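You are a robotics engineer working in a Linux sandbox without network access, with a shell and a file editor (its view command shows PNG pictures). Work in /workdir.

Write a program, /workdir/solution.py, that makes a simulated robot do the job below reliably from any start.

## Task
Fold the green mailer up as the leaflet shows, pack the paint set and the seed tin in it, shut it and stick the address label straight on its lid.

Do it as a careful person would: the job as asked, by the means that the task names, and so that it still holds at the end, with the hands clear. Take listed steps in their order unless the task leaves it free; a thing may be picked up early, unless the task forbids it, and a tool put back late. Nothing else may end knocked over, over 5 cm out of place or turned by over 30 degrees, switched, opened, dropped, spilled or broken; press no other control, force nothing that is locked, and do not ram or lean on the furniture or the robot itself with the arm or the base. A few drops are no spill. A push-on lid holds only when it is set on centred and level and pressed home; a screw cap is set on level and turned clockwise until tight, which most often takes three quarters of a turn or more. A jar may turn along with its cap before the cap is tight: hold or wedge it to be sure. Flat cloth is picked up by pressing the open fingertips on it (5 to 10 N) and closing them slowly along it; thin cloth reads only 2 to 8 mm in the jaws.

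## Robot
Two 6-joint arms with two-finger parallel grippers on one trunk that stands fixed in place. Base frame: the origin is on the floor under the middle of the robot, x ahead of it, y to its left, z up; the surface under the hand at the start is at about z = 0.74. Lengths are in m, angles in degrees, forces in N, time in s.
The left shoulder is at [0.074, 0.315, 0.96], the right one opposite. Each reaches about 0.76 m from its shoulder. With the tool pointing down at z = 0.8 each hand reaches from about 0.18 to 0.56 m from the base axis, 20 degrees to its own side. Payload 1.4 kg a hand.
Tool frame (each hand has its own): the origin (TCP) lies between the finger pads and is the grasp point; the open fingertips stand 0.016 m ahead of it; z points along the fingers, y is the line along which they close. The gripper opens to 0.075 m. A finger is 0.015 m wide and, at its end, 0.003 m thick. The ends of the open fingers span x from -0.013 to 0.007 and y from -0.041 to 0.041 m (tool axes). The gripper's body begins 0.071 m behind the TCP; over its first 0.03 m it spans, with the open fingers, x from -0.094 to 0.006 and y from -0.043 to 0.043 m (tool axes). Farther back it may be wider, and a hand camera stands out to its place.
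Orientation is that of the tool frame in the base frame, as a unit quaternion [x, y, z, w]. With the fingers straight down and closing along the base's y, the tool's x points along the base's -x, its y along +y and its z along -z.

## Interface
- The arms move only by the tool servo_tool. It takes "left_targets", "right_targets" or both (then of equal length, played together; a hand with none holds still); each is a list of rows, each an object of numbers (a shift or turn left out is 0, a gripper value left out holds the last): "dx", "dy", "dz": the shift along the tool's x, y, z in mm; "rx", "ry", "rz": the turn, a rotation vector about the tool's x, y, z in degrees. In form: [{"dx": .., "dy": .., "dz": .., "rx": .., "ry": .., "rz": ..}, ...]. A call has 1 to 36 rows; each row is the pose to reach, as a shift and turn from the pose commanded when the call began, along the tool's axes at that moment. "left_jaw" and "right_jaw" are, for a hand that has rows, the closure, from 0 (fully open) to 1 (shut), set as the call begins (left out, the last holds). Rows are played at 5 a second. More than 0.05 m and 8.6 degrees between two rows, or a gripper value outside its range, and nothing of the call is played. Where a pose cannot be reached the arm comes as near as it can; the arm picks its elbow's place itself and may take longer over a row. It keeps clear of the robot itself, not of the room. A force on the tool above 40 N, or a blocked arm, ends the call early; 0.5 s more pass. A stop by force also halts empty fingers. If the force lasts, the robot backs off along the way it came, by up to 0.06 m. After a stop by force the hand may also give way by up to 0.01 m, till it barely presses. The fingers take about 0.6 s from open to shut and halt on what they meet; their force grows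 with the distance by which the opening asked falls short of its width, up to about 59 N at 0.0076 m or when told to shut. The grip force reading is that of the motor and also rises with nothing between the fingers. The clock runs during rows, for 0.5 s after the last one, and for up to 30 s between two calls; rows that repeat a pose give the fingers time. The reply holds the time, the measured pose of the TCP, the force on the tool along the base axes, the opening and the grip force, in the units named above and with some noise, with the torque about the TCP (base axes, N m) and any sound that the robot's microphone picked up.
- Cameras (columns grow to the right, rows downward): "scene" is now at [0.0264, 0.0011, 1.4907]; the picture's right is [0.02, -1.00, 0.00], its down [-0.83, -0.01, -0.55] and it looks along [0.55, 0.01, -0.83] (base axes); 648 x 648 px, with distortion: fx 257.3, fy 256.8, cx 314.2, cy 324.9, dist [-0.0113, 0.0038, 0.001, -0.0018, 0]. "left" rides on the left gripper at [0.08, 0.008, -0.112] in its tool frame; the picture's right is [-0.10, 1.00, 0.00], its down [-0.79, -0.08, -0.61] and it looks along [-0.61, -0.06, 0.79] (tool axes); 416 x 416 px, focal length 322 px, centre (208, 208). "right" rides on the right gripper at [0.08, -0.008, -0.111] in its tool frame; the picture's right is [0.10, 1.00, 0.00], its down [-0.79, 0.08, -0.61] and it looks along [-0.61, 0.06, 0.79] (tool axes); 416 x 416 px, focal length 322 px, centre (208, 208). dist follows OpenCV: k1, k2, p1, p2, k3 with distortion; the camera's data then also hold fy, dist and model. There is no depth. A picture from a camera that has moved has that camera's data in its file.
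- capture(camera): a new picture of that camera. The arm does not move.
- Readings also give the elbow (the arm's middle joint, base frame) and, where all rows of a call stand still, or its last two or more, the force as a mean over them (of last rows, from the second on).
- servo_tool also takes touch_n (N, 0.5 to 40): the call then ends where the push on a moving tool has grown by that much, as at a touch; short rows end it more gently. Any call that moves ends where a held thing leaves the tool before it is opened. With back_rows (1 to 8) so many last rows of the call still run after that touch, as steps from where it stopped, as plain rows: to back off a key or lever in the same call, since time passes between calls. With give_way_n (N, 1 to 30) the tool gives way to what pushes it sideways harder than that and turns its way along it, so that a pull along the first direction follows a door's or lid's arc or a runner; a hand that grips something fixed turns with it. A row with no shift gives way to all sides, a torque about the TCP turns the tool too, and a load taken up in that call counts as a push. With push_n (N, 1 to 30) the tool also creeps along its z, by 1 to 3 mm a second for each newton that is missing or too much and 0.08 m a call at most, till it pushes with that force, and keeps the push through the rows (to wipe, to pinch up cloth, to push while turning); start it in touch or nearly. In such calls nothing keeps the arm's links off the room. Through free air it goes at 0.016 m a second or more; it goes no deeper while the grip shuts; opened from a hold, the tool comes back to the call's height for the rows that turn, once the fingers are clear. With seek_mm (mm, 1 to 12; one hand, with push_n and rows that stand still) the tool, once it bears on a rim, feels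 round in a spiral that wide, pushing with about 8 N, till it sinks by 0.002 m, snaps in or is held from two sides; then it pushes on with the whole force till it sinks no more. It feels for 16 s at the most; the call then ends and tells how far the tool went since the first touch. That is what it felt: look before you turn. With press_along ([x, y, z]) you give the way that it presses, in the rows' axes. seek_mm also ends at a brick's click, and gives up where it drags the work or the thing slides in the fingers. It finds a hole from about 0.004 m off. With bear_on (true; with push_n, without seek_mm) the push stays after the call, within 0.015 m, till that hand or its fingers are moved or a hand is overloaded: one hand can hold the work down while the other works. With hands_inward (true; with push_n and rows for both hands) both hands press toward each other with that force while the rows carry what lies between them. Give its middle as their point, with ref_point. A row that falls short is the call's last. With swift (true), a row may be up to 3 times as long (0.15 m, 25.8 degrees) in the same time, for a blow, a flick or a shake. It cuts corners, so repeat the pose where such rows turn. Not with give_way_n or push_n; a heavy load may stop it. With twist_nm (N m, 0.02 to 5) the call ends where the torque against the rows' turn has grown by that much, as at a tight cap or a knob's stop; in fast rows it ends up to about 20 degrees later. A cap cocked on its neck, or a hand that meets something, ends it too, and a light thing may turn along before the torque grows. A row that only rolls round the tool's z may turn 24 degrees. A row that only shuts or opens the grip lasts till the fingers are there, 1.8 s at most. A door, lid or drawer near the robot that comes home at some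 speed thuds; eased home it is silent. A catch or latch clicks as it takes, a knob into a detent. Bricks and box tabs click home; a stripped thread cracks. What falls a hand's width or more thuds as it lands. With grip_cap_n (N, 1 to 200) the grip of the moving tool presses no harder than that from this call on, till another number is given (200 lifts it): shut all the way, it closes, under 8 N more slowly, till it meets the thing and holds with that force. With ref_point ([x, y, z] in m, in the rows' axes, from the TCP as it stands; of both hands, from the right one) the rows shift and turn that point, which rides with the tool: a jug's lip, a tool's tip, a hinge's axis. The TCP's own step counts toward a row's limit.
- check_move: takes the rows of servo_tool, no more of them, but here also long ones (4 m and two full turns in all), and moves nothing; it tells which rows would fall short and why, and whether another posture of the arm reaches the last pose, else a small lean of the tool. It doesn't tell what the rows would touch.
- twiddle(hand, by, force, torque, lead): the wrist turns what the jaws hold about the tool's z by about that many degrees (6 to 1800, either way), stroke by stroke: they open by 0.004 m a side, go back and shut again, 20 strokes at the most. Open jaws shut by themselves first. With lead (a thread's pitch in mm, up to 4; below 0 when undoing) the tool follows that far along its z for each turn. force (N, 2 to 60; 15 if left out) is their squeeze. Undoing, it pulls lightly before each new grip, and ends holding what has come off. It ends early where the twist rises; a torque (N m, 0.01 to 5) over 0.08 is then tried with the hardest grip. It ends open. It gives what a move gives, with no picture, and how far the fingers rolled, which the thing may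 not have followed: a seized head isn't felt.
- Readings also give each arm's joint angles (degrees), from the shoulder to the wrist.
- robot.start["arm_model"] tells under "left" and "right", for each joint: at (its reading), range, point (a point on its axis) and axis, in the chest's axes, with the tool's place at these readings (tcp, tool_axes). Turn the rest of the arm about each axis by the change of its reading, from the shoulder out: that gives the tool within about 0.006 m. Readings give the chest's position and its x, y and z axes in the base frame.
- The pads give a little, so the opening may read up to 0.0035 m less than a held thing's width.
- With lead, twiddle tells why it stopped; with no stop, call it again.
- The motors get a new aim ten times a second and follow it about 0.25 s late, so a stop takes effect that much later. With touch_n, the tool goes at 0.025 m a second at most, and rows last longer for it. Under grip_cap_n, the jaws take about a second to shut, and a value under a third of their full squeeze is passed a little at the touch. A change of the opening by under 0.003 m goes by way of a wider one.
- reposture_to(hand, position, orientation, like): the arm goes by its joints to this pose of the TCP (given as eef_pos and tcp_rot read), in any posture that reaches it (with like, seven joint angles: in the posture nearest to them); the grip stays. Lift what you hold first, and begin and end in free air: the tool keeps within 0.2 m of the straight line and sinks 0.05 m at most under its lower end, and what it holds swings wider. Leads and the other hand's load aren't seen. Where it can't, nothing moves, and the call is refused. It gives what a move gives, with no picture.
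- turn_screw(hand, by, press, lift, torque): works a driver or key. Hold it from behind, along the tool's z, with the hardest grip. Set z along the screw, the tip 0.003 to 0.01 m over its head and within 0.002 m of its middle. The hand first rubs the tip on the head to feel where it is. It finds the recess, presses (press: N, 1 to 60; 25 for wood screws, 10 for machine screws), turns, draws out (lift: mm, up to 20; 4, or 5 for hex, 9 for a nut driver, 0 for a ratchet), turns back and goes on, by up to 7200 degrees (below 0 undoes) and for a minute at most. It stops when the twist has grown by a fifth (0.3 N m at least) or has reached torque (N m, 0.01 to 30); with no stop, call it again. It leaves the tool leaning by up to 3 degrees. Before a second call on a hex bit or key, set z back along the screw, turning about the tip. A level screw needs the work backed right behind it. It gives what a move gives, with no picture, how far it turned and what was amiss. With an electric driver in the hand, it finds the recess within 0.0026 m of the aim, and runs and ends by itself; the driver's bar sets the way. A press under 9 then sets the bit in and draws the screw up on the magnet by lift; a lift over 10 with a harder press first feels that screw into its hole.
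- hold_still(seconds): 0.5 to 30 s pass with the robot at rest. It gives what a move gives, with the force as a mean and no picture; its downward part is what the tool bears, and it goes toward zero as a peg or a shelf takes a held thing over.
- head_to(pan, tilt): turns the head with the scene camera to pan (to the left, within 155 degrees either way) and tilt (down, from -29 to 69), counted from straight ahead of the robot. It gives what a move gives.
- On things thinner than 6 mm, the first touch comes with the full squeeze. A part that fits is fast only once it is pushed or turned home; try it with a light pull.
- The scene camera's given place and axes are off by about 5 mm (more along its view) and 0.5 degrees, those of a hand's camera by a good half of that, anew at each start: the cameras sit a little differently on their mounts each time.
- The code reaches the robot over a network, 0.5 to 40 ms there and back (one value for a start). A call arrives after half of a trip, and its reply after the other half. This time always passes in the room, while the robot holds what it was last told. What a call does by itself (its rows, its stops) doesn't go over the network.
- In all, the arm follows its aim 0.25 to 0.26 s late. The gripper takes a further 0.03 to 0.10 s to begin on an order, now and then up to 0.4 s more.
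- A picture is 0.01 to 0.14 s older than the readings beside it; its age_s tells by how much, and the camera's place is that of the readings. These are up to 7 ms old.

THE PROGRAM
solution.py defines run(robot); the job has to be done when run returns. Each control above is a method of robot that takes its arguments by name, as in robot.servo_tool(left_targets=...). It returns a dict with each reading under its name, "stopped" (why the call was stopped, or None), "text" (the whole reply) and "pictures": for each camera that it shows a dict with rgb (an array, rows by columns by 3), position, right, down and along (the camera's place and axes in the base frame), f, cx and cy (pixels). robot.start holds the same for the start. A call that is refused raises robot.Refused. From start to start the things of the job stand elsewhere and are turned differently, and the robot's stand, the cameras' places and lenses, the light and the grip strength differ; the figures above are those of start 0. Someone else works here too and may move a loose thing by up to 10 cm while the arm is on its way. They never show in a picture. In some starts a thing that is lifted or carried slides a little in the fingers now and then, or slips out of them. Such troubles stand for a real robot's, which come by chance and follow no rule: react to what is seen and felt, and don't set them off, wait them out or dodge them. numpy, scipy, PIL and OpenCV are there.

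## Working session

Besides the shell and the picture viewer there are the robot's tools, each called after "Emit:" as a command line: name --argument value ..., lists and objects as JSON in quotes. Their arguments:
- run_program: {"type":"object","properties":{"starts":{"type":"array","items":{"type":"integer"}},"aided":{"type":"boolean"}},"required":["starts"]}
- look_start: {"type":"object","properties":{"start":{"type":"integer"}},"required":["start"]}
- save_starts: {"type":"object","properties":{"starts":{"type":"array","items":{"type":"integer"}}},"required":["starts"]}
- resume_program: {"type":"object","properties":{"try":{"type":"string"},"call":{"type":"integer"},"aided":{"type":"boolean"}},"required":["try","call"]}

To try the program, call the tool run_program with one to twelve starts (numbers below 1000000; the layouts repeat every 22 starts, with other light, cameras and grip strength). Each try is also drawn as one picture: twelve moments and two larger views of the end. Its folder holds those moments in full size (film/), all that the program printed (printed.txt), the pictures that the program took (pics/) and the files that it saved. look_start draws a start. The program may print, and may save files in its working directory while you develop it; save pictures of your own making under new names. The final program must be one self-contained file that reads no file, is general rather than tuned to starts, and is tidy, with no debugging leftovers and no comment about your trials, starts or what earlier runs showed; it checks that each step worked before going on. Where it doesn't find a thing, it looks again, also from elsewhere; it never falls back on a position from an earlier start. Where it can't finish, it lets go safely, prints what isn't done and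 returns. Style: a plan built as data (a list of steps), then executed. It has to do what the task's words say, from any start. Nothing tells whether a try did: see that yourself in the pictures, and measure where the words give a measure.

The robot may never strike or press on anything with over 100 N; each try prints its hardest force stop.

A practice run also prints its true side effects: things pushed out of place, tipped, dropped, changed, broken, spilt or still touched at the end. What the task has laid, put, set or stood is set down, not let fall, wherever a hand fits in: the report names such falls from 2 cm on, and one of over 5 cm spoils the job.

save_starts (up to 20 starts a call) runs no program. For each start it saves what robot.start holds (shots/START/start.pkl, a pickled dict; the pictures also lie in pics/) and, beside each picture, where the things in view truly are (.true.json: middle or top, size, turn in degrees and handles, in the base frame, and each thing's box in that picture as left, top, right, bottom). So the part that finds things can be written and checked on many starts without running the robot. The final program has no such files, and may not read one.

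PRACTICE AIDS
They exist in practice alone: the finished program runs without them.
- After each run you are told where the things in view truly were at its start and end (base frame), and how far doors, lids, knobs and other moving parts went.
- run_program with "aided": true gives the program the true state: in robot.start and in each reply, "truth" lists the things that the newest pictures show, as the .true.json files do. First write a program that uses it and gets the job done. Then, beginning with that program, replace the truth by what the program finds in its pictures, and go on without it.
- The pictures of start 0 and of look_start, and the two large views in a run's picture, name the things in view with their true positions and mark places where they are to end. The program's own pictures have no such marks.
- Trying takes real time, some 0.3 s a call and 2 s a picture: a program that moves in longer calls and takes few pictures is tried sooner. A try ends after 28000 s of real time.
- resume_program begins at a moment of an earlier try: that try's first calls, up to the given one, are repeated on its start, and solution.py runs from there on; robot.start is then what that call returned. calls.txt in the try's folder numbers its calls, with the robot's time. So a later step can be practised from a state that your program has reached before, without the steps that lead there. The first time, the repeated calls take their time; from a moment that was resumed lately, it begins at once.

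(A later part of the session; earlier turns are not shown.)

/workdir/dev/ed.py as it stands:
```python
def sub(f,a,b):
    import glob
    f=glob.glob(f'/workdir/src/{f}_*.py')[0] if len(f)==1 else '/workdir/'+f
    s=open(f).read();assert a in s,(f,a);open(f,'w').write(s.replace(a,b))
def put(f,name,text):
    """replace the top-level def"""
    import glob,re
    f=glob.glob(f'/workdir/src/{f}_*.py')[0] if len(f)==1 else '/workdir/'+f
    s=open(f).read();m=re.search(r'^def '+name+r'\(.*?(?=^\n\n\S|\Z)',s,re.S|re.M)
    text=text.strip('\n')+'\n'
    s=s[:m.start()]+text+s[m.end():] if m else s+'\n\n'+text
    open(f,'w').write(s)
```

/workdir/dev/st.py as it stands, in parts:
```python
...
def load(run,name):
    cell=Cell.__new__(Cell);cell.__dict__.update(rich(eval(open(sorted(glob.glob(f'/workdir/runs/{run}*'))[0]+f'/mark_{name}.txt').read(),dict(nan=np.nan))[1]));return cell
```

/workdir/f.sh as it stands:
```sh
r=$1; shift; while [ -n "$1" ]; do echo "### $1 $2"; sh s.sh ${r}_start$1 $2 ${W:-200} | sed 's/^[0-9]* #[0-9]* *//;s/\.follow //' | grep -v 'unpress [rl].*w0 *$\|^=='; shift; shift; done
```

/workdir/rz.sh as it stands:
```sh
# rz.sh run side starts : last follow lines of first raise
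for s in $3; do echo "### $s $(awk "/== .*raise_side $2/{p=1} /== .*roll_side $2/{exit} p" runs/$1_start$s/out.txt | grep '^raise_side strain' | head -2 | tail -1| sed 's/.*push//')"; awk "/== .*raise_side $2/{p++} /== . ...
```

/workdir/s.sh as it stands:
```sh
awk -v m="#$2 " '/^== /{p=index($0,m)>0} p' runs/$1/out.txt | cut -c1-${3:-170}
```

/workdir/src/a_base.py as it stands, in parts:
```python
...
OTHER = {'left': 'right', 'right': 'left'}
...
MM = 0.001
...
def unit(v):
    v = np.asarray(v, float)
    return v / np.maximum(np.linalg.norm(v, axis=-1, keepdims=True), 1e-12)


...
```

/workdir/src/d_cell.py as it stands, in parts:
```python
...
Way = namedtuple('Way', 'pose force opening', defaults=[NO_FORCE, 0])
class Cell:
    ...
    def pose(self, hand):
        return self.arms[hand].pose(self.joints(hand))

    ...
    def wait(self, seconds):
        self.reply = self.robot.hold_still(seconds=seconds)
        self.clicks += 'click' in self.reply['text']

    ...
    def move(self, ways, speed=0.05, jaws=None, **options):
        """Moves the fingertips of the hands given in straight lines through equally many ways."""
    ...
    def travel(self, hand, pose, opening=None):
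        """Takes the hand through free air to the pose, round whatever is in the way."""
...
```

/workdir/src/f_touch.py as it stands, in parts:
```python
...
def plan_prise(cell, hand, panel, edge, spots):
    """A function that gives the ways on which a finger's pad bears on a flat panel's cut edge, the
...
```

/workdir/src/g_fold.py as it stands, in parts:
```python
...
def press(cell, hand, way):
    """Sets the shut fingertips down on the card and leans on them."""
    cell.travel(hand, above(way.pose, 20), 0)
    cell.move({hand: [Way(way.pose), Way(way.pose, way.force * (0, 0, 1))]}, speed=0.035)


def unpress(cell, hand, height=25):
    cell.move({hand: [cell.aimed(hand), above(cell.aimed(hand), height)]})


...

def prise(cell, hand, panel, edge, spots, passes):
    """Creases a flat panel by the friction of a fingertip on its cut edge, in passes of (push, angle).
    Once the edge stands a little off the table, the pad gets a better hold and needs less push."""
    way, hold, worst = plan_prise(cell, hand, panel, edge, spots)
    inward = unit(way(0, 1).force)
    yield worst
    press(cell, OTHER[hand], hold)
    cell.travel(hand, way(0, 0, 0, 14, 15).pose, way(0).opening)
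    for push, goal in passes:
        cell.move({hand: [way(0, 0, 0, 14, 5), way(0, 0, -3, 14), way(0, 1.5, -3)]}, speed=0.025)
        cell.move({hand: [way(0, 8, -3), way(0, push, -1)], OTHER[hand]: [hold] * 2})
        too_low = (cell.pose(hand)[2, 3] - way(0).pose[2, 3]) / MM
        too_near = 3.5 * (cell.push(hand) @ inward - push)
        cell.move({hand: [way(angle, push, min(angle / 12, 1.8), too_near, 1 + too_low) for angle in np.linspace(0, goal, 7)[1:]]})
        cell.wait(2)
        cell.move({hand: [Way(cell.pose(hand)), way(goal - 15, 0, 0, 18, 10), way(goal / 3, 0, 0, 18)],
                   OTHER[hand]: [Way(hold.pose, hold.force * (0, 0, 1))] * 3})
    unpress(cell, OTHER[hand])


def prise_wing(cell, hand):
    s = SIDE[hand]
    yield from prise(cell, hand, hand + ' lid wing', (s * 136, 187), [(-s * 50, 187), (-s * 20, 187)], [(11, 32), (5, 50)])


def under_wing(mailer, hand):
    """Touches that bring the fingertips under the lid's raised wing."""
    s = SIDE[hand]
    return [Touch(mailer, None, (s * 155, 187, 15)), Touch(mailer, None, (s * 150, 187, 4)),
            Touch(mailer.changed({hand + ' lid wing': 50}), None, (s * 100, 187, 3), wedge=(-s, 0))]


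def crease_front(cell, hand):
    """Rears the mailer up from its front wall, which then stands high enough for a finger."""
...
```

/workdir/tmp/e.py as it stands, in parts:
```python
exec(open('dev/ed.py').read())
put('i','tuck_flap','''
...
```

View /workdir/tmp/a.png

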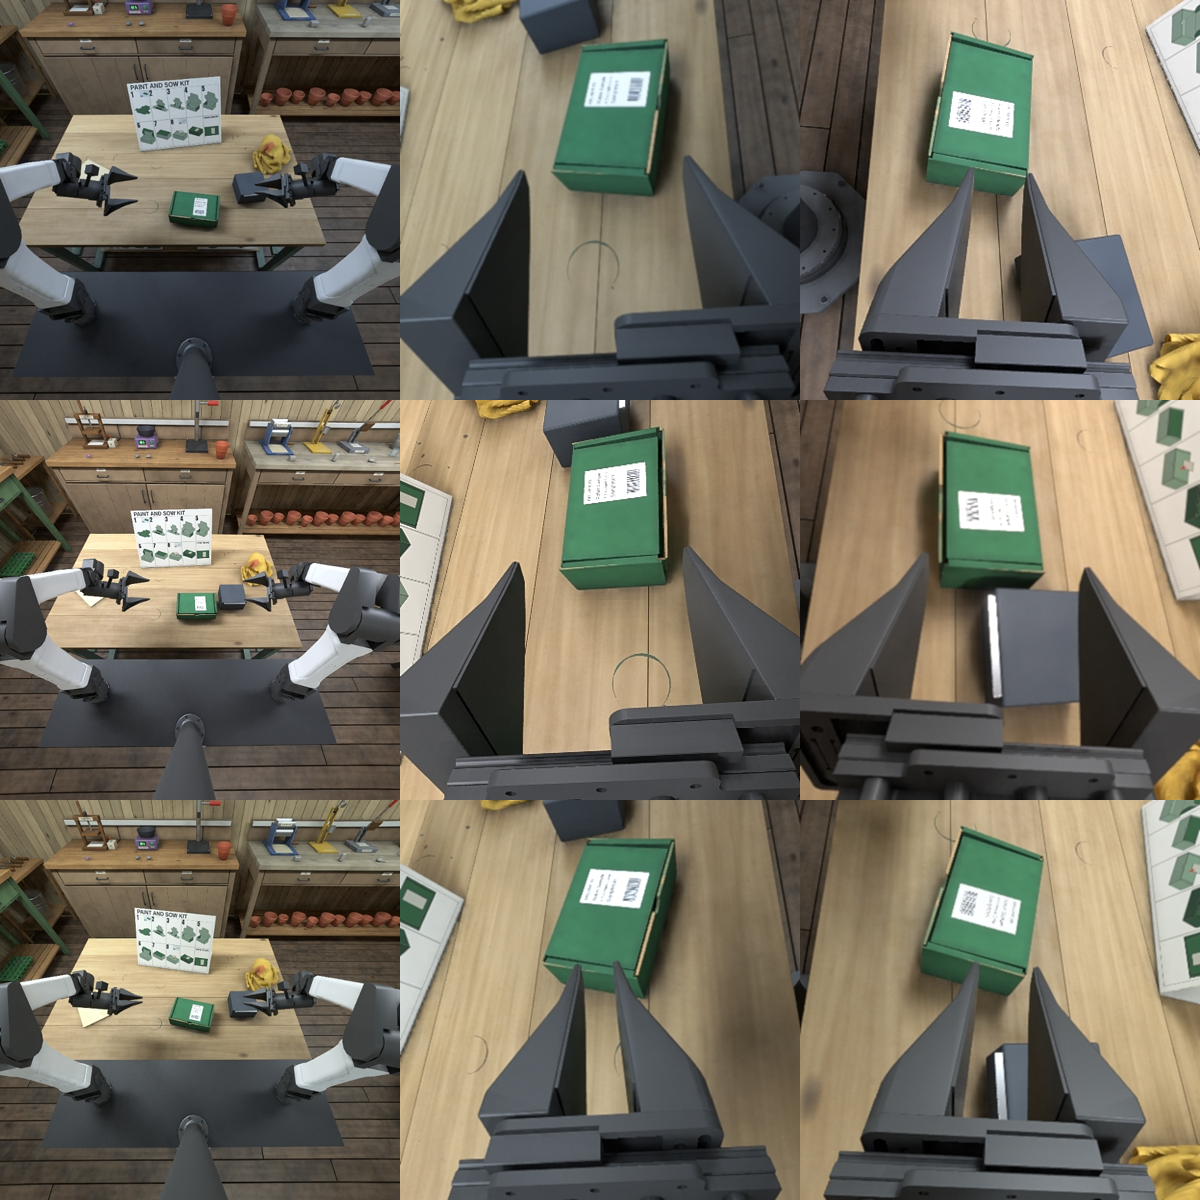

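```bash
cd /workdir && python3 - <<'E'
import pickle,numpy as np
for s in (2,9,18):
    P=pickle.load(open(f'runs/087_start{s}/views.pkl','rb'))
    T=P[-1]['truth']
    print(s,{k:{a:b for a,b in v.items() if a in('centre','top','yaw','tilt','now','size')} for k,v in T.items() if 'label' in k or k=='green mailer'})
    print('  ',{k[13:]:v.get('now') for k,v in T.items() if k.startswith('green mailer ')})
E
W=170 sh f.sh 087 3 1165 17 1113 17 468
```

```text
2 {'green mailer': {'centre': [0.428, -0.004, 0.741], 'size': [0.186, 0.113, 0.003], 'yaw': -98.0, 'tilt': 0}, 'address label': {'centre': [0.42, -0.024, 0.804], 'size': [0.05, 0.076, 0.0], 'yaw': -97.0, 'tilt': 2}, 'label feeder': {'centre': [0.525, -0.24, 0.777], 'size': [0.12, 0.118, 0.075], 'yaw': -82.0, 'tilt': 0}}
   {'inside': None, 'tuck flap': 88.2, 'lid': 91.4, 'right front ear': 89.5, 'right lid wing': 92.0, 'right inner wall': 89.4, 'right wall top': 89.9, 'right outer wall': 89.6, 'back wall': 91.1, 'left lid wing': 92.5, 'right back ear': 89.4, 'front wall': 89.1, 'left front ear': 89.5, 'left outer wall': 89.6, 'left back ear': 89.5, 'left wall top': 88.1, 'left inner wall': 91.3}
9 {'green mailer': {'centre': [0.437, -0.026, 0.741], 'size': [0.186, 0.113, 0.003], 'yaw': -90.0, 'tilt': 0}, 'address label': {'centre': [0.434, -0.044, 0.804], 'size': [0.05, 0.076, 0.0], 'yaw': -88.0, 'tilt': 2}, 'label feeder': {'centre': [0.483, -0.205, 0.777], 'size': [0.12, 0.118, 0.075], 'yaw': -89.0, 'tilt': 0}}
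   {'inside': None, 'right front ear': 89.5, 'right wall top': 89.3, 'right outer wall': 89.6, 'right inner wall': 90.1, 'front wall': 84.3, 'right back ear': 89.4, 'back wall': 91.0, 'left inner wall': 88.6, 'left front ear': 89.5, 'right lid wing': 91.4, 'left wall top': 90.7, 'left outer wall': 89.6, 'left back ear': 89.5, 'lid': 91.4, 'tuck flap': 88.0, 'left lid wing': 89.9}
18 {'green mailer': {'centre': [0.389, 0.006, 0.741], 'size': [0.186, 0.113, 0.003], 'yaw': -104.0, 'tilt': 0}, 'address label': {'centre': [0.385, -0.013, 0.804], 'size': [0.05, 0.076, 0.0], 'yaw': -103.0, 'tilt': 2}, 'label feeder': {'centre': [0.44, -0.236, 0.777], 'size': [0.12, 0.118, 0.075], 'yaw': -89.0, 'tilt': 0}}
   {'inside': None, 'right front ear': 89.5, 'left inner wall': 90.7, 'right inner wall': 86.7, 'left wall top': 88.6, 'right wall top': 92.6, 'left back ear': 89.5, 'right outer wall': 89.6, 'left lid wing': 89.2, 'left outer wall': 89.6, 'front wall': 89.6, 'left front ear': 89.5, 'back wall': 88.1, 'right back ear': 89.5, 'lid': 94.3, 'tuck flap': 84.9, 'right lid wing': 92.4}
### 3 1165
fold_wing strain 0.57 hold [lean30@-135 cam@-118] [ -5. -10.] push [lean70@-45 cam@-130] [lean60@-39 cam@-124] [lean70@-11 cam@-108]
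  strain 0.6 
.press l[-8,-15,4] e[-3,-4,-3] F[0.2,0.1,-15.1] w0 
r[122,98,105] e[-1,0,-1] F[0.7,-0.4,0.1] w0 
r[123,87,107] e[0,-1,0] F[-0.5,0.3,0.0] w0 
r[124,58,105] e[-1,-5,-5] F[-0.5,-1.5,-0.1] w0 
r[123,48,105] e[0,-2,-4] F[-0.6,-1.5,0.7] w0 
r[117,39,105] e[1,-2,-3] F[-0.8,-1.4,0.6] w0 
r[113,36,107] e[2,1,-3] F[-0.6,-2.3,1.5] w0 
r[106,39,116] e[2,7,2] F[-2.4,-1.9,-0.5] w0 
r[96,41,120] e[1,11,2] F[-3.1,-2.6,-0.2] w0 
r[88,43,124] e[3,12,1] F[-5.3,-1.6,-0.4] w0 
r[77,46,124] e[3,11,-3] F[-5.1,-0.8,0.2] w0 
r[70,55,126] e[3,15,-2] F[-4.6,-0.4,-0.8] w0 
r[64,62,126] e[4,16,-1] F[-4.1,0.0,-0.4] w0 
r[61,72,127] e[8,18,0] F[-5.8,0.6,-1.4] w0 
.wait l[-14,-11,4] e[-9,0,-3] F[1.1,-0.4,-15.0] w0 r[60,71,126] e[7,18,0] F[-4.9,0.3,-1.3] w0 x=399 y=-18 yaw=-94 B=86 Rw=118
.stroke r[108,38,124] e[0,1,0] F[-0.2,-0.3,-0.4] w0 
  seen x=398 y=-16 yaw=-94 Rw=69 |
  seen B=87 |
  FAILED
### 17 1113
fold_wing strain 0.53 hold [lean30@-135 cam@-118] [ -5. -10.] push [lean70@-45 cam@-130] [lean70@-45 cam@-135] [lean70@-11 cam@-108] [lean60@-13 cam@-112]
  strain 0.5 
.press l[-8,-14,6] e[-3,-4,-1] F[0.6,0.5,-16.2] w0 
r[122,99,104] e[1,1,-1] F[-0.0,-0.1,0.1] w0 
r[121,88,104] e[-1,-1,-2] F[0.5,-0.4,-0.3] w0 
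r[123,62,105] e[-2,-4,-5] F[-0.2,-1.7,0.0] w0 
r[122,50,104] e[-1,-3,-5] F[-0.7,-1.1,0.8] w0 
r[117,41,105] e[0,-1,-4] F[-0.1,-2.2,0.8] w0 
r[112,34,105] e[1,-1,-6] F[-0.8,-2.4,0.8] w0 
r[106,37,118] e[2,5,3] F[-2.3,-1.9,-0.5] w0 
r[98,39,120] e[3,9,1] F[-2.9,-2.8,-0.1] w0 
r[91,47,126] e[6,16,3] F[-4.3,-2.7,-0.1] w0 
r[79,57,128] e[4,21,1] F[-2.9,-4.4,-0.7] w0 
r[76,58,127] e[9,18,-1] F[-3.6,-2.6,-0.6] w0 
r[66,61,126] e[6,15,-2] F[-2.0,-2.1,-0.5] w0 
r[59,63,126] e[6,9,-1] F[-1.8,-1.6,-0.6] w0 
.wait l[-8,-14,6] e[-3,-4,-1] F[0.5,0.4,-16.0] w0 r[59,63,126] e[6,10,0] F[-1.5,-1.8,-0.7] w0 B=91 lid=4 Rw=26
.stroke r[109,38,125] e[1,1,0] F[-0.0,-0.5,-0.2] w0 
  seen x=423 y=-13 yaw=-100 B=91 Rw=25 |
  seen |
  FAILED
### 17 468
   way2 1.2 [lean20@60 cam@-88] J4:17 feeder#18:1 ap68 sag8
fold_ear strain 1.28 hold [lean20@-90 cam@-106] [-30. -18.] push [lean30@-22 cam@-79] [lean60@-39 cam@-107] [lean60@-26 cam@-118] [lean40@-36 cam@-121]
  strain 1.3 (11s)
.press l[-31,-21,6] e[-1,-3,0] F[0.0,0.4,-15.8] w0 
r[150,83,15] e[19,5,2] F[-2.8,-1.3,-1.8] w0 
r[136,79,17] e[4,12,2] F[-0.8,-3.5,-0.9] w0 
r[127,41,12] e[-7,-18,-4] F[0.8,-0.6,0.6] w0 
r[127,38,19] e[-2,-4,-1] F[0.3,-0.0,0.6] w0 
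r[120,28,19] e[0,-2,-2] F[0.5,-0.3,0.4] w0 
r[109,19,20] e[0,-2,-2] F[0.5,-0.3,-0.2] w0 
r[95,17,21] e[0,0,-1] F[0.2,-0.2,-0.1] w0 
r[81,18,20] e[0,1,-1] F[-0.0,0.0,0.1] w0 
r[70,23,18] e[1,1,-2] F[-0.4,-0.1,-0.2] w0 
r[58,31,19] e[-1,3,0] F[0.4,-0.1,0.2] w0 
.wait l[-34,-16,7] e[-4,2,0] F[0.5,-0.5,-15.3] w0 r[58,31,19] e[-1,3,0] F[0.6,-0.2,0.3] w0 x=376 y=3 yaw=-83 Lfe=85
.stroke r[117,22,19] e[0,1,0] F[0.0,-0.1,-0.2] w0 
  seen x=376 y=2 yaw=-83 F=80 Li=-2 |
  seen |
  FAILED
```

```bash
cd /workdir && grep -n '^==' runs/087_start8/out.txt | sed -n 14,24p; W=130 sh f.sh 087 8 1071 ; awk '/^==/{p=($4=="roll_side" && $5=="right")} p' runs/087_start8/out.txt | sed 's/^[0-9]* #[0-9]* *//' | cut -c1-140; cat rs.sh rz.sh
```

```text
213:== 1051s #618 prise_side right 
228:== 1111s #657 raise_side left 
247:== 1172s #718 roll_side left 
277:== 1264s #817 roll_side left RETRY
300:== 1347s #892 seat_side left 
305:== 1366s #911 raise_side right 
325:== 1426s #968 roll_side right 
352:== 1530s #1071 seat_side right 
366:== 1574s #1121 seat_side right RETRY
371:== 1593s #1140 locate left seed tin 
372:== 1597s #1143 pack left seed tin 
### 8 1071
.press r[66,-9,65] e[1,-2,1] F[-1.0,0.6,-13.6] w0 y=-15
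.wait l[-185,-35,226] e[-1,0,-1] F[0.1,-0.0,0.2] w0 r[65,-9,65] e[1,-1,1] F[-0.9,0.5,-13.5] w0 
.seat_side r[89,-3,25] e[0,-2,-2] F[0.2,-0.3,0.8] w34 
.squeeze_side r[94,-8,19] e[4,-7,-7] F[0.6,-0.8,1.7] w8 y=-18 Ri=180
.squeeze_side r[93,-10,17] e[4,-8,-8] F[0.4,-0.2,-4.6] w9 Rt=77
.squeeze_side r[92,-8,21] e[3,-7,-6] F[0.2,0.3,0.0] w9 
   sound 1561.3 heard: click, click
.squeeze_side r[94,-12,17] e[5,-11,-8] F[0.1,0.8,-5.8] w10 x=382 Rt=80
.squeeze_side r[92,-10,19] e[-2,2,2] F[-0.1,0.4,-1.2] w10 
.unpress r[94,-12,87] e[0,0,0] F[0.1,-0.3,0.3] w30 
  seen Ri=188 | Rfe+6 Rbe+5 Ri+9
  FAILED
== 1426s #968 roll_side right 
  strain 1.6 
.press l[-35,-4,5] e[0,-4,-3] F[-0.9,-0.5,-9.1] w0 x=384 y=-18
.roll_side r[91,0,72] e[-7,1,6] F[0.4,-0.6,0.4] w45 Ro=71 Rt=58 Ri=78
.roll_side r[75,-6,65] e[-6,-5,1] F[-1.5,-0.0,-0.4] w40 Rfe=90 Rbe=90 Ro=90
.roll_side r[76,-9,56] e[-5,-7,-2] F[-1.1,0.6,-3.8] w33 Ro=88 Rt=85 Ri=110
.roll_side r[76,-9,52] e[-5,-8,-2] F[-1.0,0.9,-4.8] w28 Rt=98 Ri=127
.roll_side r[77,-9,50] e[-7,-7,-1] F[-1.1,1.4,-5.0] w22 Ri=144
   stop 1450.1 stopped in row 2 (right hand): the held thing left the tool; the commanded pose is now the ['perform', 'roll_side']
.roll_side r[77,-7,46] e[-8,-5,-1] F[-0.7,0.9,-3.0] w19 Ri=155
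.wait l[-35,-5,4] e[0,-5,-3] F[-0.9,-0.1,-9.6] w0 r[76,-6,46] e[-9,-5,-1] F[-0.7,0.8,-2.8] w19 
.roll_side r[75,-3,37] e[-8,-2,0] F[-0.2,0.4,-1.3] w26 Ri=153
.roll_side r[73,-3,27] e[-8,-2,0] F[0.0,0.4,-1.2] w28 Ri=157
.squeeze_side r[81,-3,29] e[-1,0,2] F[-0.0,0.8,-3.4] w9 Ro=90 Rt=69 Ri=180
.squeeze_side r[81,-4,27] e[0,-1,2] F[-0.3,1.5,-10.0] w9 
.squeeze_side r[82,-2,29] e[0,1,2] F[-0.2,0.6,-3.4] w9 
.squeeze_side r[81,-4,27] e[-1,-1,2] F[-0.3,1.5,-10.3] w9 
.squeeze_side r[81,-2,29] e[0,1,2] F[-0.3,0.7,-3.7] w9 
.squeeze_side r[82,-3,27] e[0,0,2] F[-0.4,1.1,-9.8] w9 
.squeeze_side r[82,-2,28] e[0,1,2] F[-0.2,0.1,-3.1] w8 
.squeeze_side r[82,-3,27] e[0,0,2] F[-0.3,1.0,-9.6] w8 
.squeeze_side r[82,-2,28] e[0,1,1] F[-0.2,0.1,-3.0] w8 
.squeeze_side r[82,-3,27] e[0,0,2] F[-0.4,1.2,-9.8] w8 
.squeeze_side r[82,-1,29] e[0,2,2] F[-0.3,0.0,-1.0] w8 
.unpress r[83,-3,97] e[1,0,0] F[0.1,-0.0,-0.0] w30 Ri=179
.unpress l[-38,-5,28] e[-3,-5,-5] F[0.1,0.3,0.8] w0 
  seen x=384 y=-16 Rfe=94 Rbe=94 Ro=90 Rt=80 Ri=181 | Rt+11
# first roll attempts: run hand
for s in $3; do d=runs/$1_start$s; m=$(grep "^== .* roll_side $2" $d/out.txt | head -1 | sed 's/.*#\([0-9]*\) .*/\1/'); echo "### $s"; sh s.sh $1_start$s/../$1_start$s $m 200 2>/dev/null | sed 's/^[0-9]* #[0-9]* *//;s/\.follow //' | grep -v 'unpress r\|unpress l.*w6\|^==' ; done
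# rz.sh run side starts : last follow lines of first raise
for s in $3; do echo "### $s $(awk "/== .*raise_side $2/{p=1} /== .*roll_side $2/{exit} p" runs/$1_start$s/out.txt | grep '^raise_side strain' | head -2 | tail -1| sed 's/.*push//')"; awk "/== .*raise_side $2/{p++} /== .*roll_side $2/{exit} p==1" runs/$1_start$s/out.txt | grep 'follow' | tail -${4:-5} | sed 's/^[0-9]* #[0-9]* *//;s/\.follow //;s/ w0//g;s/ [LR][fb]e=[0-9]*//g;s/ Lw=[0-9]*//' | tr '\n' ';' ; echo; done
```

```bash
cd /workdir && cat > dev/sq.py <<'E'
import sys,re,glob
for d in sorted(sum([glob.glob(f'/workdir/runs/{r}*') for r in sys.argv[1:]],[])):
    t={'L':0,'R':0};i=dict(t);row=None
    for l in open(d+'/out.txt'):
        if l.startswith('  seen'): continue
        for h,k,v in re.findall(r'\b([LR])([ti])=(-?\d+)',l): (t if k=='t' else i)[h]=int(v)
        if l.startswith('=='):
            if row and len(row)>1: print(*row)
            w=l.split();row=[d.split('start')[1]+w[3][:4]+w[4][0].upper()+f' {t[w[4][0].upper()]}/{i[w[4][0].upper()]}:'] if w[3] in('roll_side','seat_side') else None
            if row: H=w[4][0].upper()
        elif row:
            if 'click' in l: row.append('CLICK')
            m=re.search(r'\.squeeze_side .\[(-?\d+),(-?\d+),(-?\d+)\] e\S+ F\[\S+,(\S+)\] w([\d.]+)',l)
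            if m and len(row)<9: row.append(f'z{m[3]}F{float(m[4]):.0f}w{m[5]}t{t[H]}')
            if '.wait' in l and 'roll' in row[0]: row.append(f'{t[H]}/{i[H]}')
E
python3 dev/sq.py 087
```

```text
11rollL 16/50: 39/156 z27F-2w8t56 z25F-7w9t60 z26F-1w8t60 z25F-7w9t60 z26F-1w8t60 z25F-7w9t60 z26F-1w8t60
11rollL 35/108: 47/163 z24F-0w8t57 z22F-6w9t60 z23F0w9t60 z21F-6w9t60 z23F1w8t60 z21F-6w9t60 z23F-0w9t60
11rollL 34/108: 48/163 z23F1w9t57 z22F-6w9t57 z23F1w9t57 z22F-6w9t57 z23F1w9t57 z22F-6w9t59 z23F1w9t59
13rollL 18/50: 53/154 z25F-2w8t56 z24F-8w9t60 z25F-0w8t60 z24F-7w9t60 z25F-1w8t60 z24F-8w9t60 z25F-0w9t60
13rollL 35/104: 49/161 z24F-0w8t57 z23F-6w9t61 z24F1w8t61 z23F-7w9t61 z25F-0w8t61 z23F-7w9t61 z24F0w8t61
13rollL 35/106: 51/162 z25F-0w8t57 z24F-6w9t60 z25F0w8t60 z24F-7w9t60 z25F-1w8t60 z24F-8w9t60 z25F-0w8t60
14rollL 35/55: 99/150 z28F-3w8t71 CLICK z23F-6w9t81 z25F-1w9t81
14rollR 45/65: 98/154 z30F-5w9t72 CLICK z24F-7w10t81 z25F-1w10t81
17rollL 30/52: 96/152 z31F-4w8t70 CLICK z27F-9w9t80 z29F-0w9t80
17rollR 43/64: 99/158 z27F-2w9t77 CLICK z24F-8w10t80 z26F-1w10t80
18rollL 31/54: 99/153 z29F-4w8t76 CLICK z23F-6w10t81 z26F-1w10t81
18rollR 35/55: 98/156 z30F-5w8t70 CLICK z23F-7w10t82 z24F-0w10t82
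2rollL 31/50: 98/148 z31F-5w9t70 CLICK z24F-7w10t81 z26F0w10t81
2rollR 30/51: 98/148 z32F-6w9t70 CLICK z25F-8w9t81 z25F-1w9t81
20rollL 35/56: 98/156 z31F-4w8t70 CLICK z24F-6w9t82 z26F-1w9t82
20rollR 57/73: 98/154 z27F-2w8t71 CLICK z22F-5w9t81 z23F-1w9t81
3rollL 31/49: 99/158 z27F-2w9t77 CLICK z22F-6w9t80 z25F-1w9t80
3rollR 39/63: 98/155 z29F-4w9t70 CLICK z22F-5w9t82 z23F-0w10t82
6rollL 21/53: 74/153 z29F-4w8t70 z28F-10w9t70 z30F-4w8t70 z27F-9w9t70 z29F-2w8t70 z26F-8w9t70 z28F-2w9t70
6rollL 44/109: 67/164 z24F-1w9t67 z21F-6w10t68 z23F-0w8t68 z21F-6w9t68 z24F-0w8t68 z21F-6w9t68 z23F-0w9t68
6rollL 45/112: 63/162 z23F1w8t65 z21F-5w9t65 z23F1w8t65 z21F-6w9t65 z23F1w8t65 z21F-6w9t65 z23F1w8t65
8rollL 34/54: 99/152 z30F-4w9t69 z28F-10w9t69 z30F-4w9t69 z28F-10w9t69 z30F-5w9t69 z28F-10w9t69 z31F-5w9t69
8rollL 55/116: 78/165 z24F-2w8t69 z20F-6w10t77 z23F-1w9t77 CLICK z20F-6w10t80 z22F-1w10t80
8rollR 56/76: 98/155 z29F-3w9t69 z27F-10w9t69 z29F-3w9t69 z27F-10w9t69 z29F-4w9t69 z27F-10w9t69 z28F-3w8t69
8seatR 69/179: z19F2w8t69 z17F-5w9t77 z21F0w9t77 CLICK z17F-6w10t80 z19F-1w10t80
9rollL 33/56: 98/149 z30F-4w14t73 z28F-11w15t75 z29F-4w9t72 CLICK z26F-9w10t81 z27F-1w10t81
9rollR 43/50: 99/147 z33F-4w14t74 z30F-10w15t74 z32F-4w9t68 z30F-10w9t68 z32F-4w9t68 z30F-10w9t68 z31F-4w9t68
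9rollR 55/116: 76/162 z25F-1w8t69 z24F-7w10t78 z25F-1w9t78 z24F-7w10t79 z25F-1w8t79 CLICK z24F-7w9t79
```

```bash
cd /workdir && sh rz.sh 087 left "11 13 6 5 14 20" 7; sh rz.sh 087 right "20 8" 7
```

```text
### 11  [lean50@-180 cam@-90] [lean60@-167 cam@-76] [lean60@-154 cam@-62] [lean50@-150 cam@-50]
l[-145,0,76] e[0,0,3] F[1.6,-0.1,-0.4] Lo=44;l[-117,0,87] e[3,0,7] F[0.7,-0.5,-1.5] Lo=63 Li=51;l[-93,0,90] e[3,0,9] F[1.3,0.6,-2.3] Lo=79 Lt=9;l[-77,-1,87] e[7,-1,4] F[0.6,-0.7,-3.4] Lo=90 Li=55;l[-74,-2,82] e[2,-2,0] F[1.6,-0.2,-3.9] Lt=14 Li=66;l[-67,-1,76] e[-1,-1,-2] F[1.8,0.3,-4.7] Lo=93 Lt=21 Li=81;l[-60,2,74] e[-2,2,2] F[0.6,0.1,-4.2] Lt=31 Li=92;
### 13  [lean50@-135 cam@-65] [lean70@-158 cam@-70] [lean70@-146 cam@-63] [lean60@-141 cam@-64]
l[-144,-1,81] e[2,-1,8] F[2.6,0.7,-1.2] Lo=46 Li=47;l[-118,-1,90] e[3,-1,9] F[1.9,-0.2,-2.6] Lo=61 Lt=12 Li=54;l[-91,-1,91] e[5,-1,10] F[-0.1,-1.1,-4.2] Lo=78 Li=58;l[-79,-1,88] e[6,-1,5] F[-0.4,-1.5,-4.2] Lo=85 Lt=13 Li=63;l[-73,-2,82] e[3,-2,-1] F[0.2,-0.8,-4.1] Lo=91 Lt=15 Li=70;l[-68,-3,76] e[-1,-3,-4] F[1.5,0.4,-3.4] Lo=93 Lt=27 Li=87;l[-59,1,73] e[0,1,1] F[0.9,0.8,-2.8] Lt=35 Li=93;
### 6  [lean50@-150 cam@-70] [lean70@-158 cam@-65] [lean60@-154 cam@-62] [lean50@-150 cam@-50]
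l[-145,0,78] e[1,0,5] F[0.7,-0.6,-1.0] Lo=43 Lt=10 Li=53;l[-120,0,88] e[1,0,7] F[1.6,0.9,-1.8] Lo=60;l[-93,0,90] e[4,0,10] F[1.1,0.3,-3.0] Lo=78 Li=56;l[-79,-2,87] e[6,-2,4] F[1.1,-0.4,-4.3] Lo=88 Lt=12 Li=58;l[-73,-2,81] e[3,-2,-1] F[1.6,-0.4,-4.9] Lo=91 Lt=15 Li=71;l[-67,-2,75] e[-1,-2,-3] F[1.7,0.4,-4.8] Lo=94 Lt=26 Li=84;l[-61,0,72] e[-3,0,0] F[1.3,0.6,-3.9] Lt=39 Li=97;
### 5  [lean40@-180 cam@-90] [lean60@-167 cam@-68] [lean50@-165 cam@-65]
l[-146,1,76] e[1,1,3] F[1.2,-0.4,-0.1] Lo=46;l[-120,1,85] e[1,1,4] F[1.1,-0.3,-0.8] Lo=65;l[-94,2,86] e[1,2,6] F[1.4,0.3,-1.7] Lo=83 Li=41;l[-81,0,83] e[3,0,1] F[2.2,-0.6,-3.0] Lo=93 Li=43;l[-75,-1,79] e[0,-1,-3] F[2.9,-0.1,-4.6] F=77 B=74 Lo=96 Lt=16 Li=56;l[-70,-1,75] e[-4,-1,-3] F[2.7,0.5,-5.8] F=75 B=72 Lo=98 Lt=25 Li=66;l[-64,0,72] e[-6,0,0] F[2.8,1.6,-6.2] F=73 Lo=102 Lt=32 Li=72;
### 14  [lean50@-180 cam@-90] [lean60@-167 cam@-76] [lean50@-150 cam@-50]
l[-145,0,77] e[1,0,3] F[1.4,-0.4,-0.4] Lo=47;l[-119,1,86] e[2,1,5] F[1.3,0.2,-1.2] Lo=65 Li=38;l[-93,0,85] e[3,0,4] F[1.0,0.2,-1.5] Lo=85 Lt=6 Li=33;l[-84,-2,82] e[1,-2,-1] F[2.7,0.0,-2.5] Lo=93 Lt=8 Li=34;l[-78,-3,77] e[-2,-3,-5] F[4.0,0.4,-5.0] Lo=94 Lt=18 Li=53;l[-73,-3,72] e[-7,-3,-7] F[5.1,1.3,-8.0] B=78 Lt=41 Li=69;l[-64,0,67] e[-5,0,-5] F[1.4,0.7,-7.7] F=76 B=76 Lo=97 Lt=63 Li=92;
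### 20  [lean50@-150 cam@-80] [lean70@-158 cam@-70] [lean70@-146 cam@-63] [lean60@-141 cam@-64]
l[-144,-2,77] e[2,-2,4] F[0.8,-0.3,-0.6] Lo=50;l[-120,-1,84] e[1,-1,4] F[1.2,0.4,-1.1] Lo=68;l[-95,-1,84] e[1,-1,3] F[1.1,-0.0,-1.6] Lo=88 Lt=5 Li=30;l[-86,-1,82] e[-1,-1,-1] F[4.0,0.0,-3.2] Lo=93 Lt=11 Li=40;l[-76,-3,78] e[0,-3,-5] F[3.1,-0.3,-5.4] B=77 Lt=32 Li=69;l[-69,-5,68] e[-2,-5,-11] F[0.7,-0.6,-4.4] Lt=64 Li=101;l[-60,-3,68] e[-2,-3,-3] F[0.2,0.4,-2.2] Lo=92;
### 20  [lean40@-54 cam@-173] [lean40@-36 cam@-158] [lean40@-36 cam@-145]
r[145,1,76] e[-2,1,4] F[-2.1,0.6,-0.5] Ro=53 Rt=7 Ri=29;r[119,-1,84] e[-3,-1,3] F[-1.6,0.3,-0.9] Ro=72 Ri=27;r[94,0,83] e[-3,0,2] F[-1.3,0.5,-1.3] Ro=90 Rt=5 Ri=25;r[87,0,80] e[2,0,-3] F[-4.7,0.5,-4.2] Rt=16 Ri=46;r[81,-1,74] e[6,-1,-8] F[-4.8,-0.6,-6.3] Rt=43 Ri=72;r[78,-1,69] e[12,-1,-9] F[-5.8,0.6,-9.1] Rt=80 Ri=100;r[67,-5,60] e[9,-5,-12] F[1.4,-1.2,-5.0] Rt=96 Ri=117;
### 8  [lean50@-45 cam@-125] [lean50@-30 cam@-140]
r[147,0,75] e[-1,0,2] F[-1.9,0.1,-0.4] Ro=50 Ri=35;r[119,-1,83] e[-2,0,2] F[-0.2,-1.2,-0.2] Ro=70 Ri=32;r[97,0,83] e[0,0,2] F[-1.9,1.1,-1.7] Ro=88 Rt=5 Ri=29;r[87,-1,79] e[3,-1,-4] F[-5.6,0.6,-4.0] Ro=90 Rt=19 Ri=54;r[82,-2,75] e[7,-2,-6] F[-8.7,1.3,-8.9] Rt=47 Ri=72;r[73,-3,68] e[7,-3,-11] F[-2.1,-1.1,-5.9] Rt=88 Ri=111;r[68,-1,67] e[9,-1,-6] F[-5.2,1.6,-7.2] Rt=96 Ri=116;
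```

```bash
cd /workdir && cp -r src src_087 && python3 - <<'E'
exec(open('dev/ed.py').read())
G='src/g_fold.py'
put(G,'prise','''
def prise(cell, hand, panel, edge, spots, passes):
    """Creases a flat panel by the friction of a fingertip on its cut edge, in passes of (push, angle).
    Once the edge stands a little off the table, the pad gets a better hold and needs less push.
    A pass in which the edge slips off the pad is repeated."""
    way, hold, worst = plan_prise(cell, hand, panel, edge, spots)
    inward = unit(way(0, 1).force)

    def too_low():
        return (cell.pose(hand) - way(0).pose)[2, 3] / MM

    def lifted(push, goal):
        cell.move({hand: [way(0, 0, 0, 14, 8), way(0, 0, -3, 14)]}, speed=0.025)
        table = max(too_low(), 0)
        cell.move({hand: [way(0, 0, -1, 14, table), way(0, 3, -2, 0, table), way(0, 3, -3, 0, table)]}, speed=0.025)
        cell.move({hand: [way(0, 8, -3, 0, table), way(0, push, -1, 0, table)], OTHER[hand]: [hold] * 2})
        errors = 3.5 * (cell.push(hand) @ inward - push), 1 + too_low()
        if errors[1] < 9:
            cell.move({hand: [way(angle, push, min(angle / 12, 1.8), *errors) for angle in np.linspace(0, goal, 7)[1:]]})
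            cell.wait(2)
        borne = errors[1] < 9 and cell.push(hand) @ inward > 2.5
        cell.move({hand: [Way(cell.pose(hand)), way(goal - 15, 0, 0, 18, 10), way(goal / 3, 0, 0, 18)],
                   OTHER[hand]: [Way(hold.pose, hold.force * (0, 0, 1))] * 3})
        return borne

    yield worst
    press(cell, OTHER[hand], hold)
    cell.travel(hand, way(0, 0, 0, 14, 15).pose, way(0).opening)
    for push, goal in passes:
        if not lifted(push, goal):
            lifted(push, goal)
    unpress(cell, OTHER[hand])
''')
E
for s in 2 5 6 8 11 14 17 20; do echo "--- $s"; awk '/^==/{p=($4 ~ /prise/); if(p) printf "\n%s %s: ",$4,$5} p && /\.prise/{printf "%s %s %s; ", $4,$5,$6}' runs/087_start$s/out.txt | sed 's/; [lr]\[[^]]*\] /; /g' | cut -c1-260; echo; done; grep -l "views.pkl" dev/*.py; cat dev/e5.py | head -30
```

```text
--- 2

prise_wing left: l[-123,186,3] e[-7,-6,-3] F[2.8,0.5,-3.2]; e[8,-4,0] F[11.3,-0.2,-0.8]; e[4,-5,-8] F[10.8,-0.4,-2.2]; e[0,-1,0] F[0.0,-0.1,0.2]; e[-8,-5,-3] F[2.7,0.2,-3.1]; e[5,-3,0] F[5.1,0.2,-1.1]; e[13,-4,-6] F[3.3,-0.2,-0.6]; e[0,0,-1] F[0.0,-0.2,0.2]; 
prise_side left: l[-205,-1,4] e[0,-5,-2] F[1.6,0.2,-2.3]; e[7,-4,0] F[10.8,0.4,-1.0]; e[6,-5,0] F[9.8,0.3,-5.3]; e[-1,-1,0] F[0.2,-0.1,0.3]; e[2,-3,-1] F[0.9,0.3,-2.5]; e[6,-2,1] F[4.4,0.4,-1.4]; e[8,-2,-1] F[3.0,0.1,-1.2]; e[-1,-1,-1] F[-0.1,-0.3,1.3]; 
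prise_side right: r[216,-2,6] e[11,-5,-2] F[-4.1,2.2,-6.7]; e[-8,-5,1] F[-11.8,2.2,-4.4]; e[-9,-7,-3] F[-9.3,-0.3,-4.7]; e[0,-1,-2] F[0.2,-0.3,0.9]; e[9,-5,-2] F[-3.7,2.1,-6.3]; e[-7,-5,1] F[-5.3,2.5,-4.4]; e[-13,-5,-2] F[-2.8,-0.5,-1.0]; e[1,-1,-2] F[-0.1,-0.

--- 5

prise_wing left: l[-127,188,6] e[-11,-3,0] F[3.4,0.6,-4.2]; e[9,-2,3] F[11.6,0.1,-1.6]; e[4,-2,-11] F[10.9,-1.0,-1.6]; e[0,1,1] F[0.1,0.0,-0.2]; e[3,-4,0] F[1.6,0.7,-3.7]; e[5,-4,2] F[5.4,0.6,-1.7]; e[12,-5,-2] F[3.8,0.1,-1.9]; e[0,0,0] F[0.2,0.4,-0.2]; 
prise_side left: l[-216,1,4] e[-11,-3,-1] F[4.0,0.1,-5.1]; e[7,-1,2] F[11.2,0.2,-1.5]; e[8,-1,2] F[9.7,0.2,-5.1]; e[-1,-1,0] F[0.1,0.2,-0.0]; e[-11,-2,-1] F[4.1,-0.1,-4.5]; e[7,2,3] F[4.7,0.0,-1.9]; e[13,1,3] F[2.9,0.4,-2.4]; e[0,-1,0] F[0.0,-0.1,0.4]; 
prise_side right: r[220,0,7] e[14,-4,0] F[-4.9,1.5,-9.9]; e[-10,-2,3] F[-11.1,0.8,-3.1]; e[-7,-4,-1] F[-9.5,0.1,-4.7]; e[2,-1,-1] F[-0.1,-0.3,0.8]; e[14,-2,0] F[-4.5,1.2,-9.2]; e[-9,0,3] F[-3.9,0.2,-1.5]; e[-12,-1,2] F[-3.1,0.5,-2.5]; e[1,-1,-2] F[0.1,-0.5,2.0

--- 6

prise_wing left: l[-127,188,5] e[-11,-3,-1] F[3.2,0.4,-4.0]; e[8,-3,1] F[11.6,0.1,-1.2]; e[4,-4,-10] F[10.7,-0.9,-1.5]; e[0,0,0] F[-0.1,-0.3,0.3]; e[-11,-4,-1] F[3.1,0.4,-4.0]; e[5,-2,2] F[5.3,0.5,-1.6]; e[10,-2,-2] F[3.6,-0.4,-1.6]; e[0,0,0] F[0.1,0.2,-0.1]; 
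prise_side left: l[-216,0,5] e[-10,-4,-1] F[3.9,0.7,-4.5]; e[9,-2,1] F[11.2,0.1,-1.2]; e[8,-4,-1] F[9.7,-0.4,-4.4]; e[0,-1,0] F[-0.0,-0.0,0.2]; e[-3,-2,0] F[2.5,0.4,-3.7]; e[7,-1,1] F[4.6,0.3,-1.5]; e[12,-2,-1] F[2.8,-0.2,-1.0]; e[0,-2,0] F[-0.0,0.0,0.1]; 
prise_side right: r[217,1,6] e[12,-3,0] F[-4.5,1.2,-6.7]; e[-7,-1,3] F[-11.5,0.7,-3.2]; e[-7,-2,0] F[-9.4,-0.2,-4.7]; e[0,-1,-2] F[0.1,-0.5,2.1]; e[8,-3,1] F[-3.5,0.7,-5.9]; e[-6,-1,2] F[-4.8,0.7,-2.8]; e[-11,-2,0] F[-2.7,-0.1,-1.6]; e[1,-1,-2] F[0.1,-0.4,1.5]

--- 8

prise_wing left: l[-125,186,4] e[-9,-5,-2] F[3.0,0.6,-3.9]; e[10,-4,2] F[11.4,0.2,-1.4]; e[62,-19,-3] F[1.7,-0.4,1.1]; e[0,-1,-1] F[-0.0,-0.1,0.2]; e[-7,-4,-1] F[3.0,0.8,-4.0]; e[6,-4,1] F[5.0,0.6,-1.5]; e[7,-6,-6] F[3.8,-0.3,-0.9]; e[-1,-2,-2] F[-0.1,-0.4,0.6
prise_side left: l[-209,-1,5] e[-4,-5,-1] F[2.6,0.6,-3.9]; e[10,-3,2] F[10.9,0.3,-1.7]; e[9,-4,1] F[9.9,0.4,-5.7]; e[0,-1,-1] F[-0.0,-0.0,0.6]; e[0,-3,0] F[1.7,0.4,-3.6]; e[7,-3,2] F[4.4,0.5,-1.8]; e[13,-3,-1] F[2.5,-0.1,-1.3]; e[0,-2,-1] F[-0.1,-0.0,0.5]; 
prise_side right: r[216,1,8] e[10,-3,1] F[-4.4,2.0,-8.5]; e[-7,-2,3] F[-12.0,1.3,-4.5]; e[-9,-3,0] F[-9.1,-0.4,-4.6]; e[1,-1,-2] F[0.4,-1.0,2.2]; e[13,-2,0] F[-4.8,1.5,-7.8]; e[-6,-1,2] F[-5.2,1.2,-3.6]; e[-15,0,1] F[-1.8,-0.6,-0.5]; e[1,-2,-1] F[-0.1,0.1,0.4]

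--- 11

prise_wing left: l[-128,188,5] e[-12,-4,-1] F[3.2,0.4,-4.2]; e[8,-4,2] F[11.5,0.4,-1.8]; e[3,-5,-12] F[10.9,-0.8,-1.4]; e[0,0,0] F[-0.1,-0.4,0.3]; e[-13,-3,-1] F[3.6,0.6,-4.2]; e[5,-3,2] F[5.2,0.4,-1.7]; e[9,-4,-4] F[3.9,-0.5,-1.3]; e[0,0,-1] F[0.1,-0.0,0.3]; 
prise_side left: l[-216,2,6] e[-11,-3,0] F[3.8,0.3,-4.4]; e[8,-2,2] F[11.3,0.1,-1.8]; e[6,-2,-2] F[10.3,0.0,-4.8]; e[0,-1,-1] F[0.1,-0.2,0.8]; e[1,-3,1] F[2.0,0.4,-3.8]; e[6,-2,2] F[4.7,0.5,-2.3]; e[13,-3,-2] F[3.0,-0.0,-1.1]; e[-1,0,-1] F[0.1,-0.2,0.6]; 
prise_side right: r[218,1,5] e[12,-4,0] F[-4.1,0.4,-5.1]; e[-9,-2,3] F[-11.1,0.5,-2.6]; e[-7,-3,0] F[-9.8,-0.0,-5.0]; e[1,-1,-1] F[-0.1,-0.0,0.3]; e[9,-3,0] F[-3.7,0.4,-4.9]; e[-7,-2,3] F[-4.4,0.6,-2.6]; e[-9,-2,1] F[-3.3,0.4,-2.9]; e[1,-2,-1] F[-0.1,0.0,0.3];

--- 14

prise_wing left: l[-119,186,3] e[-3,-6,-3] F[2.3,0.6,-3.0]; e[9,-4,-1] F[11.2,-0.0,-0.6]; e[4,-4,-11] F[10.7,-0.4,-1.6]; e[0,0,1] F[-0.0,-0.1,-0.2]; e[-5,-4,-3] F[2.6,0.5,-3.2]; e[6,-3,-1] F[4.9,0.4,-0.9]; e[8,-3,-5] F[4.0,0.2,-1.4]; e[0,0,0] F[0.1,-0.0,-0.0];
prise_side left: l[-203,0,4] e[2,-5,-2] F[1.3,0.3,-2.4]; e[10,-3,1] F[10.7,0.3,-0.9]; e[10,-4,1] F[9.7,0.3,-5.6]; e[0,-1,0] F[0.1,0.1,0.1]; e[0,-5,-2] F[1.6,0.3,-2.6]; e[8,-4,0] F[4.1,0.4,-0.9]; e[12,-2,-1] F[2.6,-0.2,-1.1]; e[0,-1,-1] F[0.2,0.1,0.2]; 
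prise_side right: r[216,1,8] e[11,-3,1] F[-4.7,1.6,-8.2]; e[-6,-3,3] F[-12.1,1.3,-4.8]; e[-9,-4,0] F[-9.3,-0.0,-4.9]; e[0,-1,-2] F[0.3,-0.3,1.5]; e[12,-2,1] F[-4.7,1.8,-8.1]; e[-6,-1,3] F[-5.1,1.2,-4.6]; e[-13,-2,0] F[-2.0,-0.5,-0.7]; e[0,-1,-1] F[0.1,-0.2,1.0

--- 17

prise_wing left: l[-124,189,5] e[-8,-3,-1] F[3.2,0.6,-4.0]; e[8,-2,2] F[11.4,-0.1,-1.3]; e[4,-2,-10] F[11.0,-0.8,-1.8]; e[-1,-1,1] F[-0.1,-0.4,0.1]; e[-10,-4,0] F[3.2,0.6,-4.2]; e[6,-3,1] F[4.8,-0.1,-1.0]; e[6,-4,-5] F[4.1,-0.4,-1.1]; e[0,-1,0] F[-0.1,-0.3,0.4
prise_side left: l[-217,3,6] e[-12,-2,0] F[4.2,0.2,-5.7]; e[7,-1,3] F[11.2,0.1,-2.1]; e[6,-1,0] F[9.9,-0.1,-4.9]; e[0,-2,-2] F[-0.0,-0.2,2.1]; e[-13,-1,1] F[4.4,0.1,-5.9]; e[6,1,2] F[4.8,0.2,-1.9]; e[12,1,0] F[2.6,-0.3,-0.5]; e[0,-1,-1] F[0.1,-0.1,0.9]; 
prise_side right: r[215,-1,7] e[10,-4,-1] F[-4.2,3.1,-7.7]; e[-9,-3,3] F[-12.1,3.5,-6.1]; e[-12,-5,0] F[-9.4,1.0,-6.6]; e[0,-1,-1] F[0.2,-0.8,1.0]; e[11,-4,-1] F[-4.2,3.7,-8.2]; e[-7,-5,2] F[-5.5,3.8,-6.5]; e[-11,-5,-2] F[-2.5,-1.0,-1.0]; e[1,-1,-3] F[0.7,-2.2

--- 20

prise_wing left: l[-128,187,5] e[-12,-4,-1] F[3.6,0.8,-4.3]; e[8,-5,2] F[11.8,0.4,-1.7]; e[2,-5,-14] F[10.8,-1.0,-0.8]; e[0,0,-1] F[-0.1,-0.1,0.3]; e[-10,-3,0] F[3.0,0.4,-4.1]; e[4,-3,2] F[5.6,0.7,-2.0]; e[12,-5,-6] F[3.2,-0.2,-0.9]; e[-1,-1,-2] F[0.1,0.2,0.4]
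prise_side left: l[-211,2,7] e[-6,-3,1] F[3.3,0.6,-4.9]; e[7,-2,3] F[11.5,0.3,-2.3]; e[7,-3,-1] F[10.1,-0.1,-4.8]; e[0,-1,-1] F[0.1,-0.1,1.1]; e[-6,-2,1] F[3.1,0.6,-4.7]; e[6,-1,2] F[5.0,0.4,-2.1]; e[12,0,-1] F[2.7,-0.3,-1.0]; e[0,-2,0] F[0.1,0.2,0.0]; 
prise_side right: r[213,-1,7] e[8,-4,-1] F[-4.1,3.5,-8.9]; e[-8,-4,2] F[-12.1,3.3,-6.2]; e[-36,-14,1] F[-3.9,0.9,-3.9]; e[0,0,0] F[-0.1,0.1,0.1]; e[7,-5,-1] F[-3.9,3.7,-9.3]; e[-6,-4,1] F[-5.4,3.6,-6.7]; e[-8,-4,-2] F[-2.8,-0.3,-0.8]; e[0,-1,-1] F[0.4,-1.2,2.4

dev/data.py
dev/hist.py
dev/vis.py
dev/wrap.py
def main(b):
    b.travel(left=([0.36,0.22,0.88],O(-20,20)),right=([0.36,-0.33,0.90],O(20,20)),left_jaw=1,right_jaw=1)
    rng=np.random.default_rng(0); out=[]
    def rows(h,path):
        p0,R0=b.cmd[h]
        return [dict(zip(('dx','dy','dz','rx','ry','rz'),map(float,np.r_[R0.T@(p-p0)*1000,Rot.from_matrix(R0.T@R).as_rotvec(degrees=True)]))) for p,R in path]
    rnd=lambda s:Rot.from_rotvec([-s*rng.uniform(-5,55),-rng.uniform(-15,35),0],degrees=True).as_matrix()@O(-s*rng.uniform(-60,150))
    for i in range(26):
        jaw=i%2
        while True:
            c=np.array([rng.uniform(0.32,0.42),0.02,0.82]);R=rnd(1)
            try: b.travel(left=(c,R),right=b.cmd['right'],left_jaw=jaw,right_jaw=jaw);break
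            except Unreachable: pass
        n=0
        while n<14:
            R=rnd(-1);p=c+[rng.uniform(-0.09,0.09),0,rng.uniform(-0.06,0.06)]
            path=[(p+[0,-(0.22-0.007*k),0],R) for k in range(36)]
            try: b.solve('right',*path[0]); b.solve('right',*path[-10])
            except Unreachable: continue
            n+=1
            out.append((jaw,b.cmd['left'],path,b.r.check_move(right_targets=rows('right',path))['text']))
    pickle.dump(out,open('probe.pkl','wb'))
```

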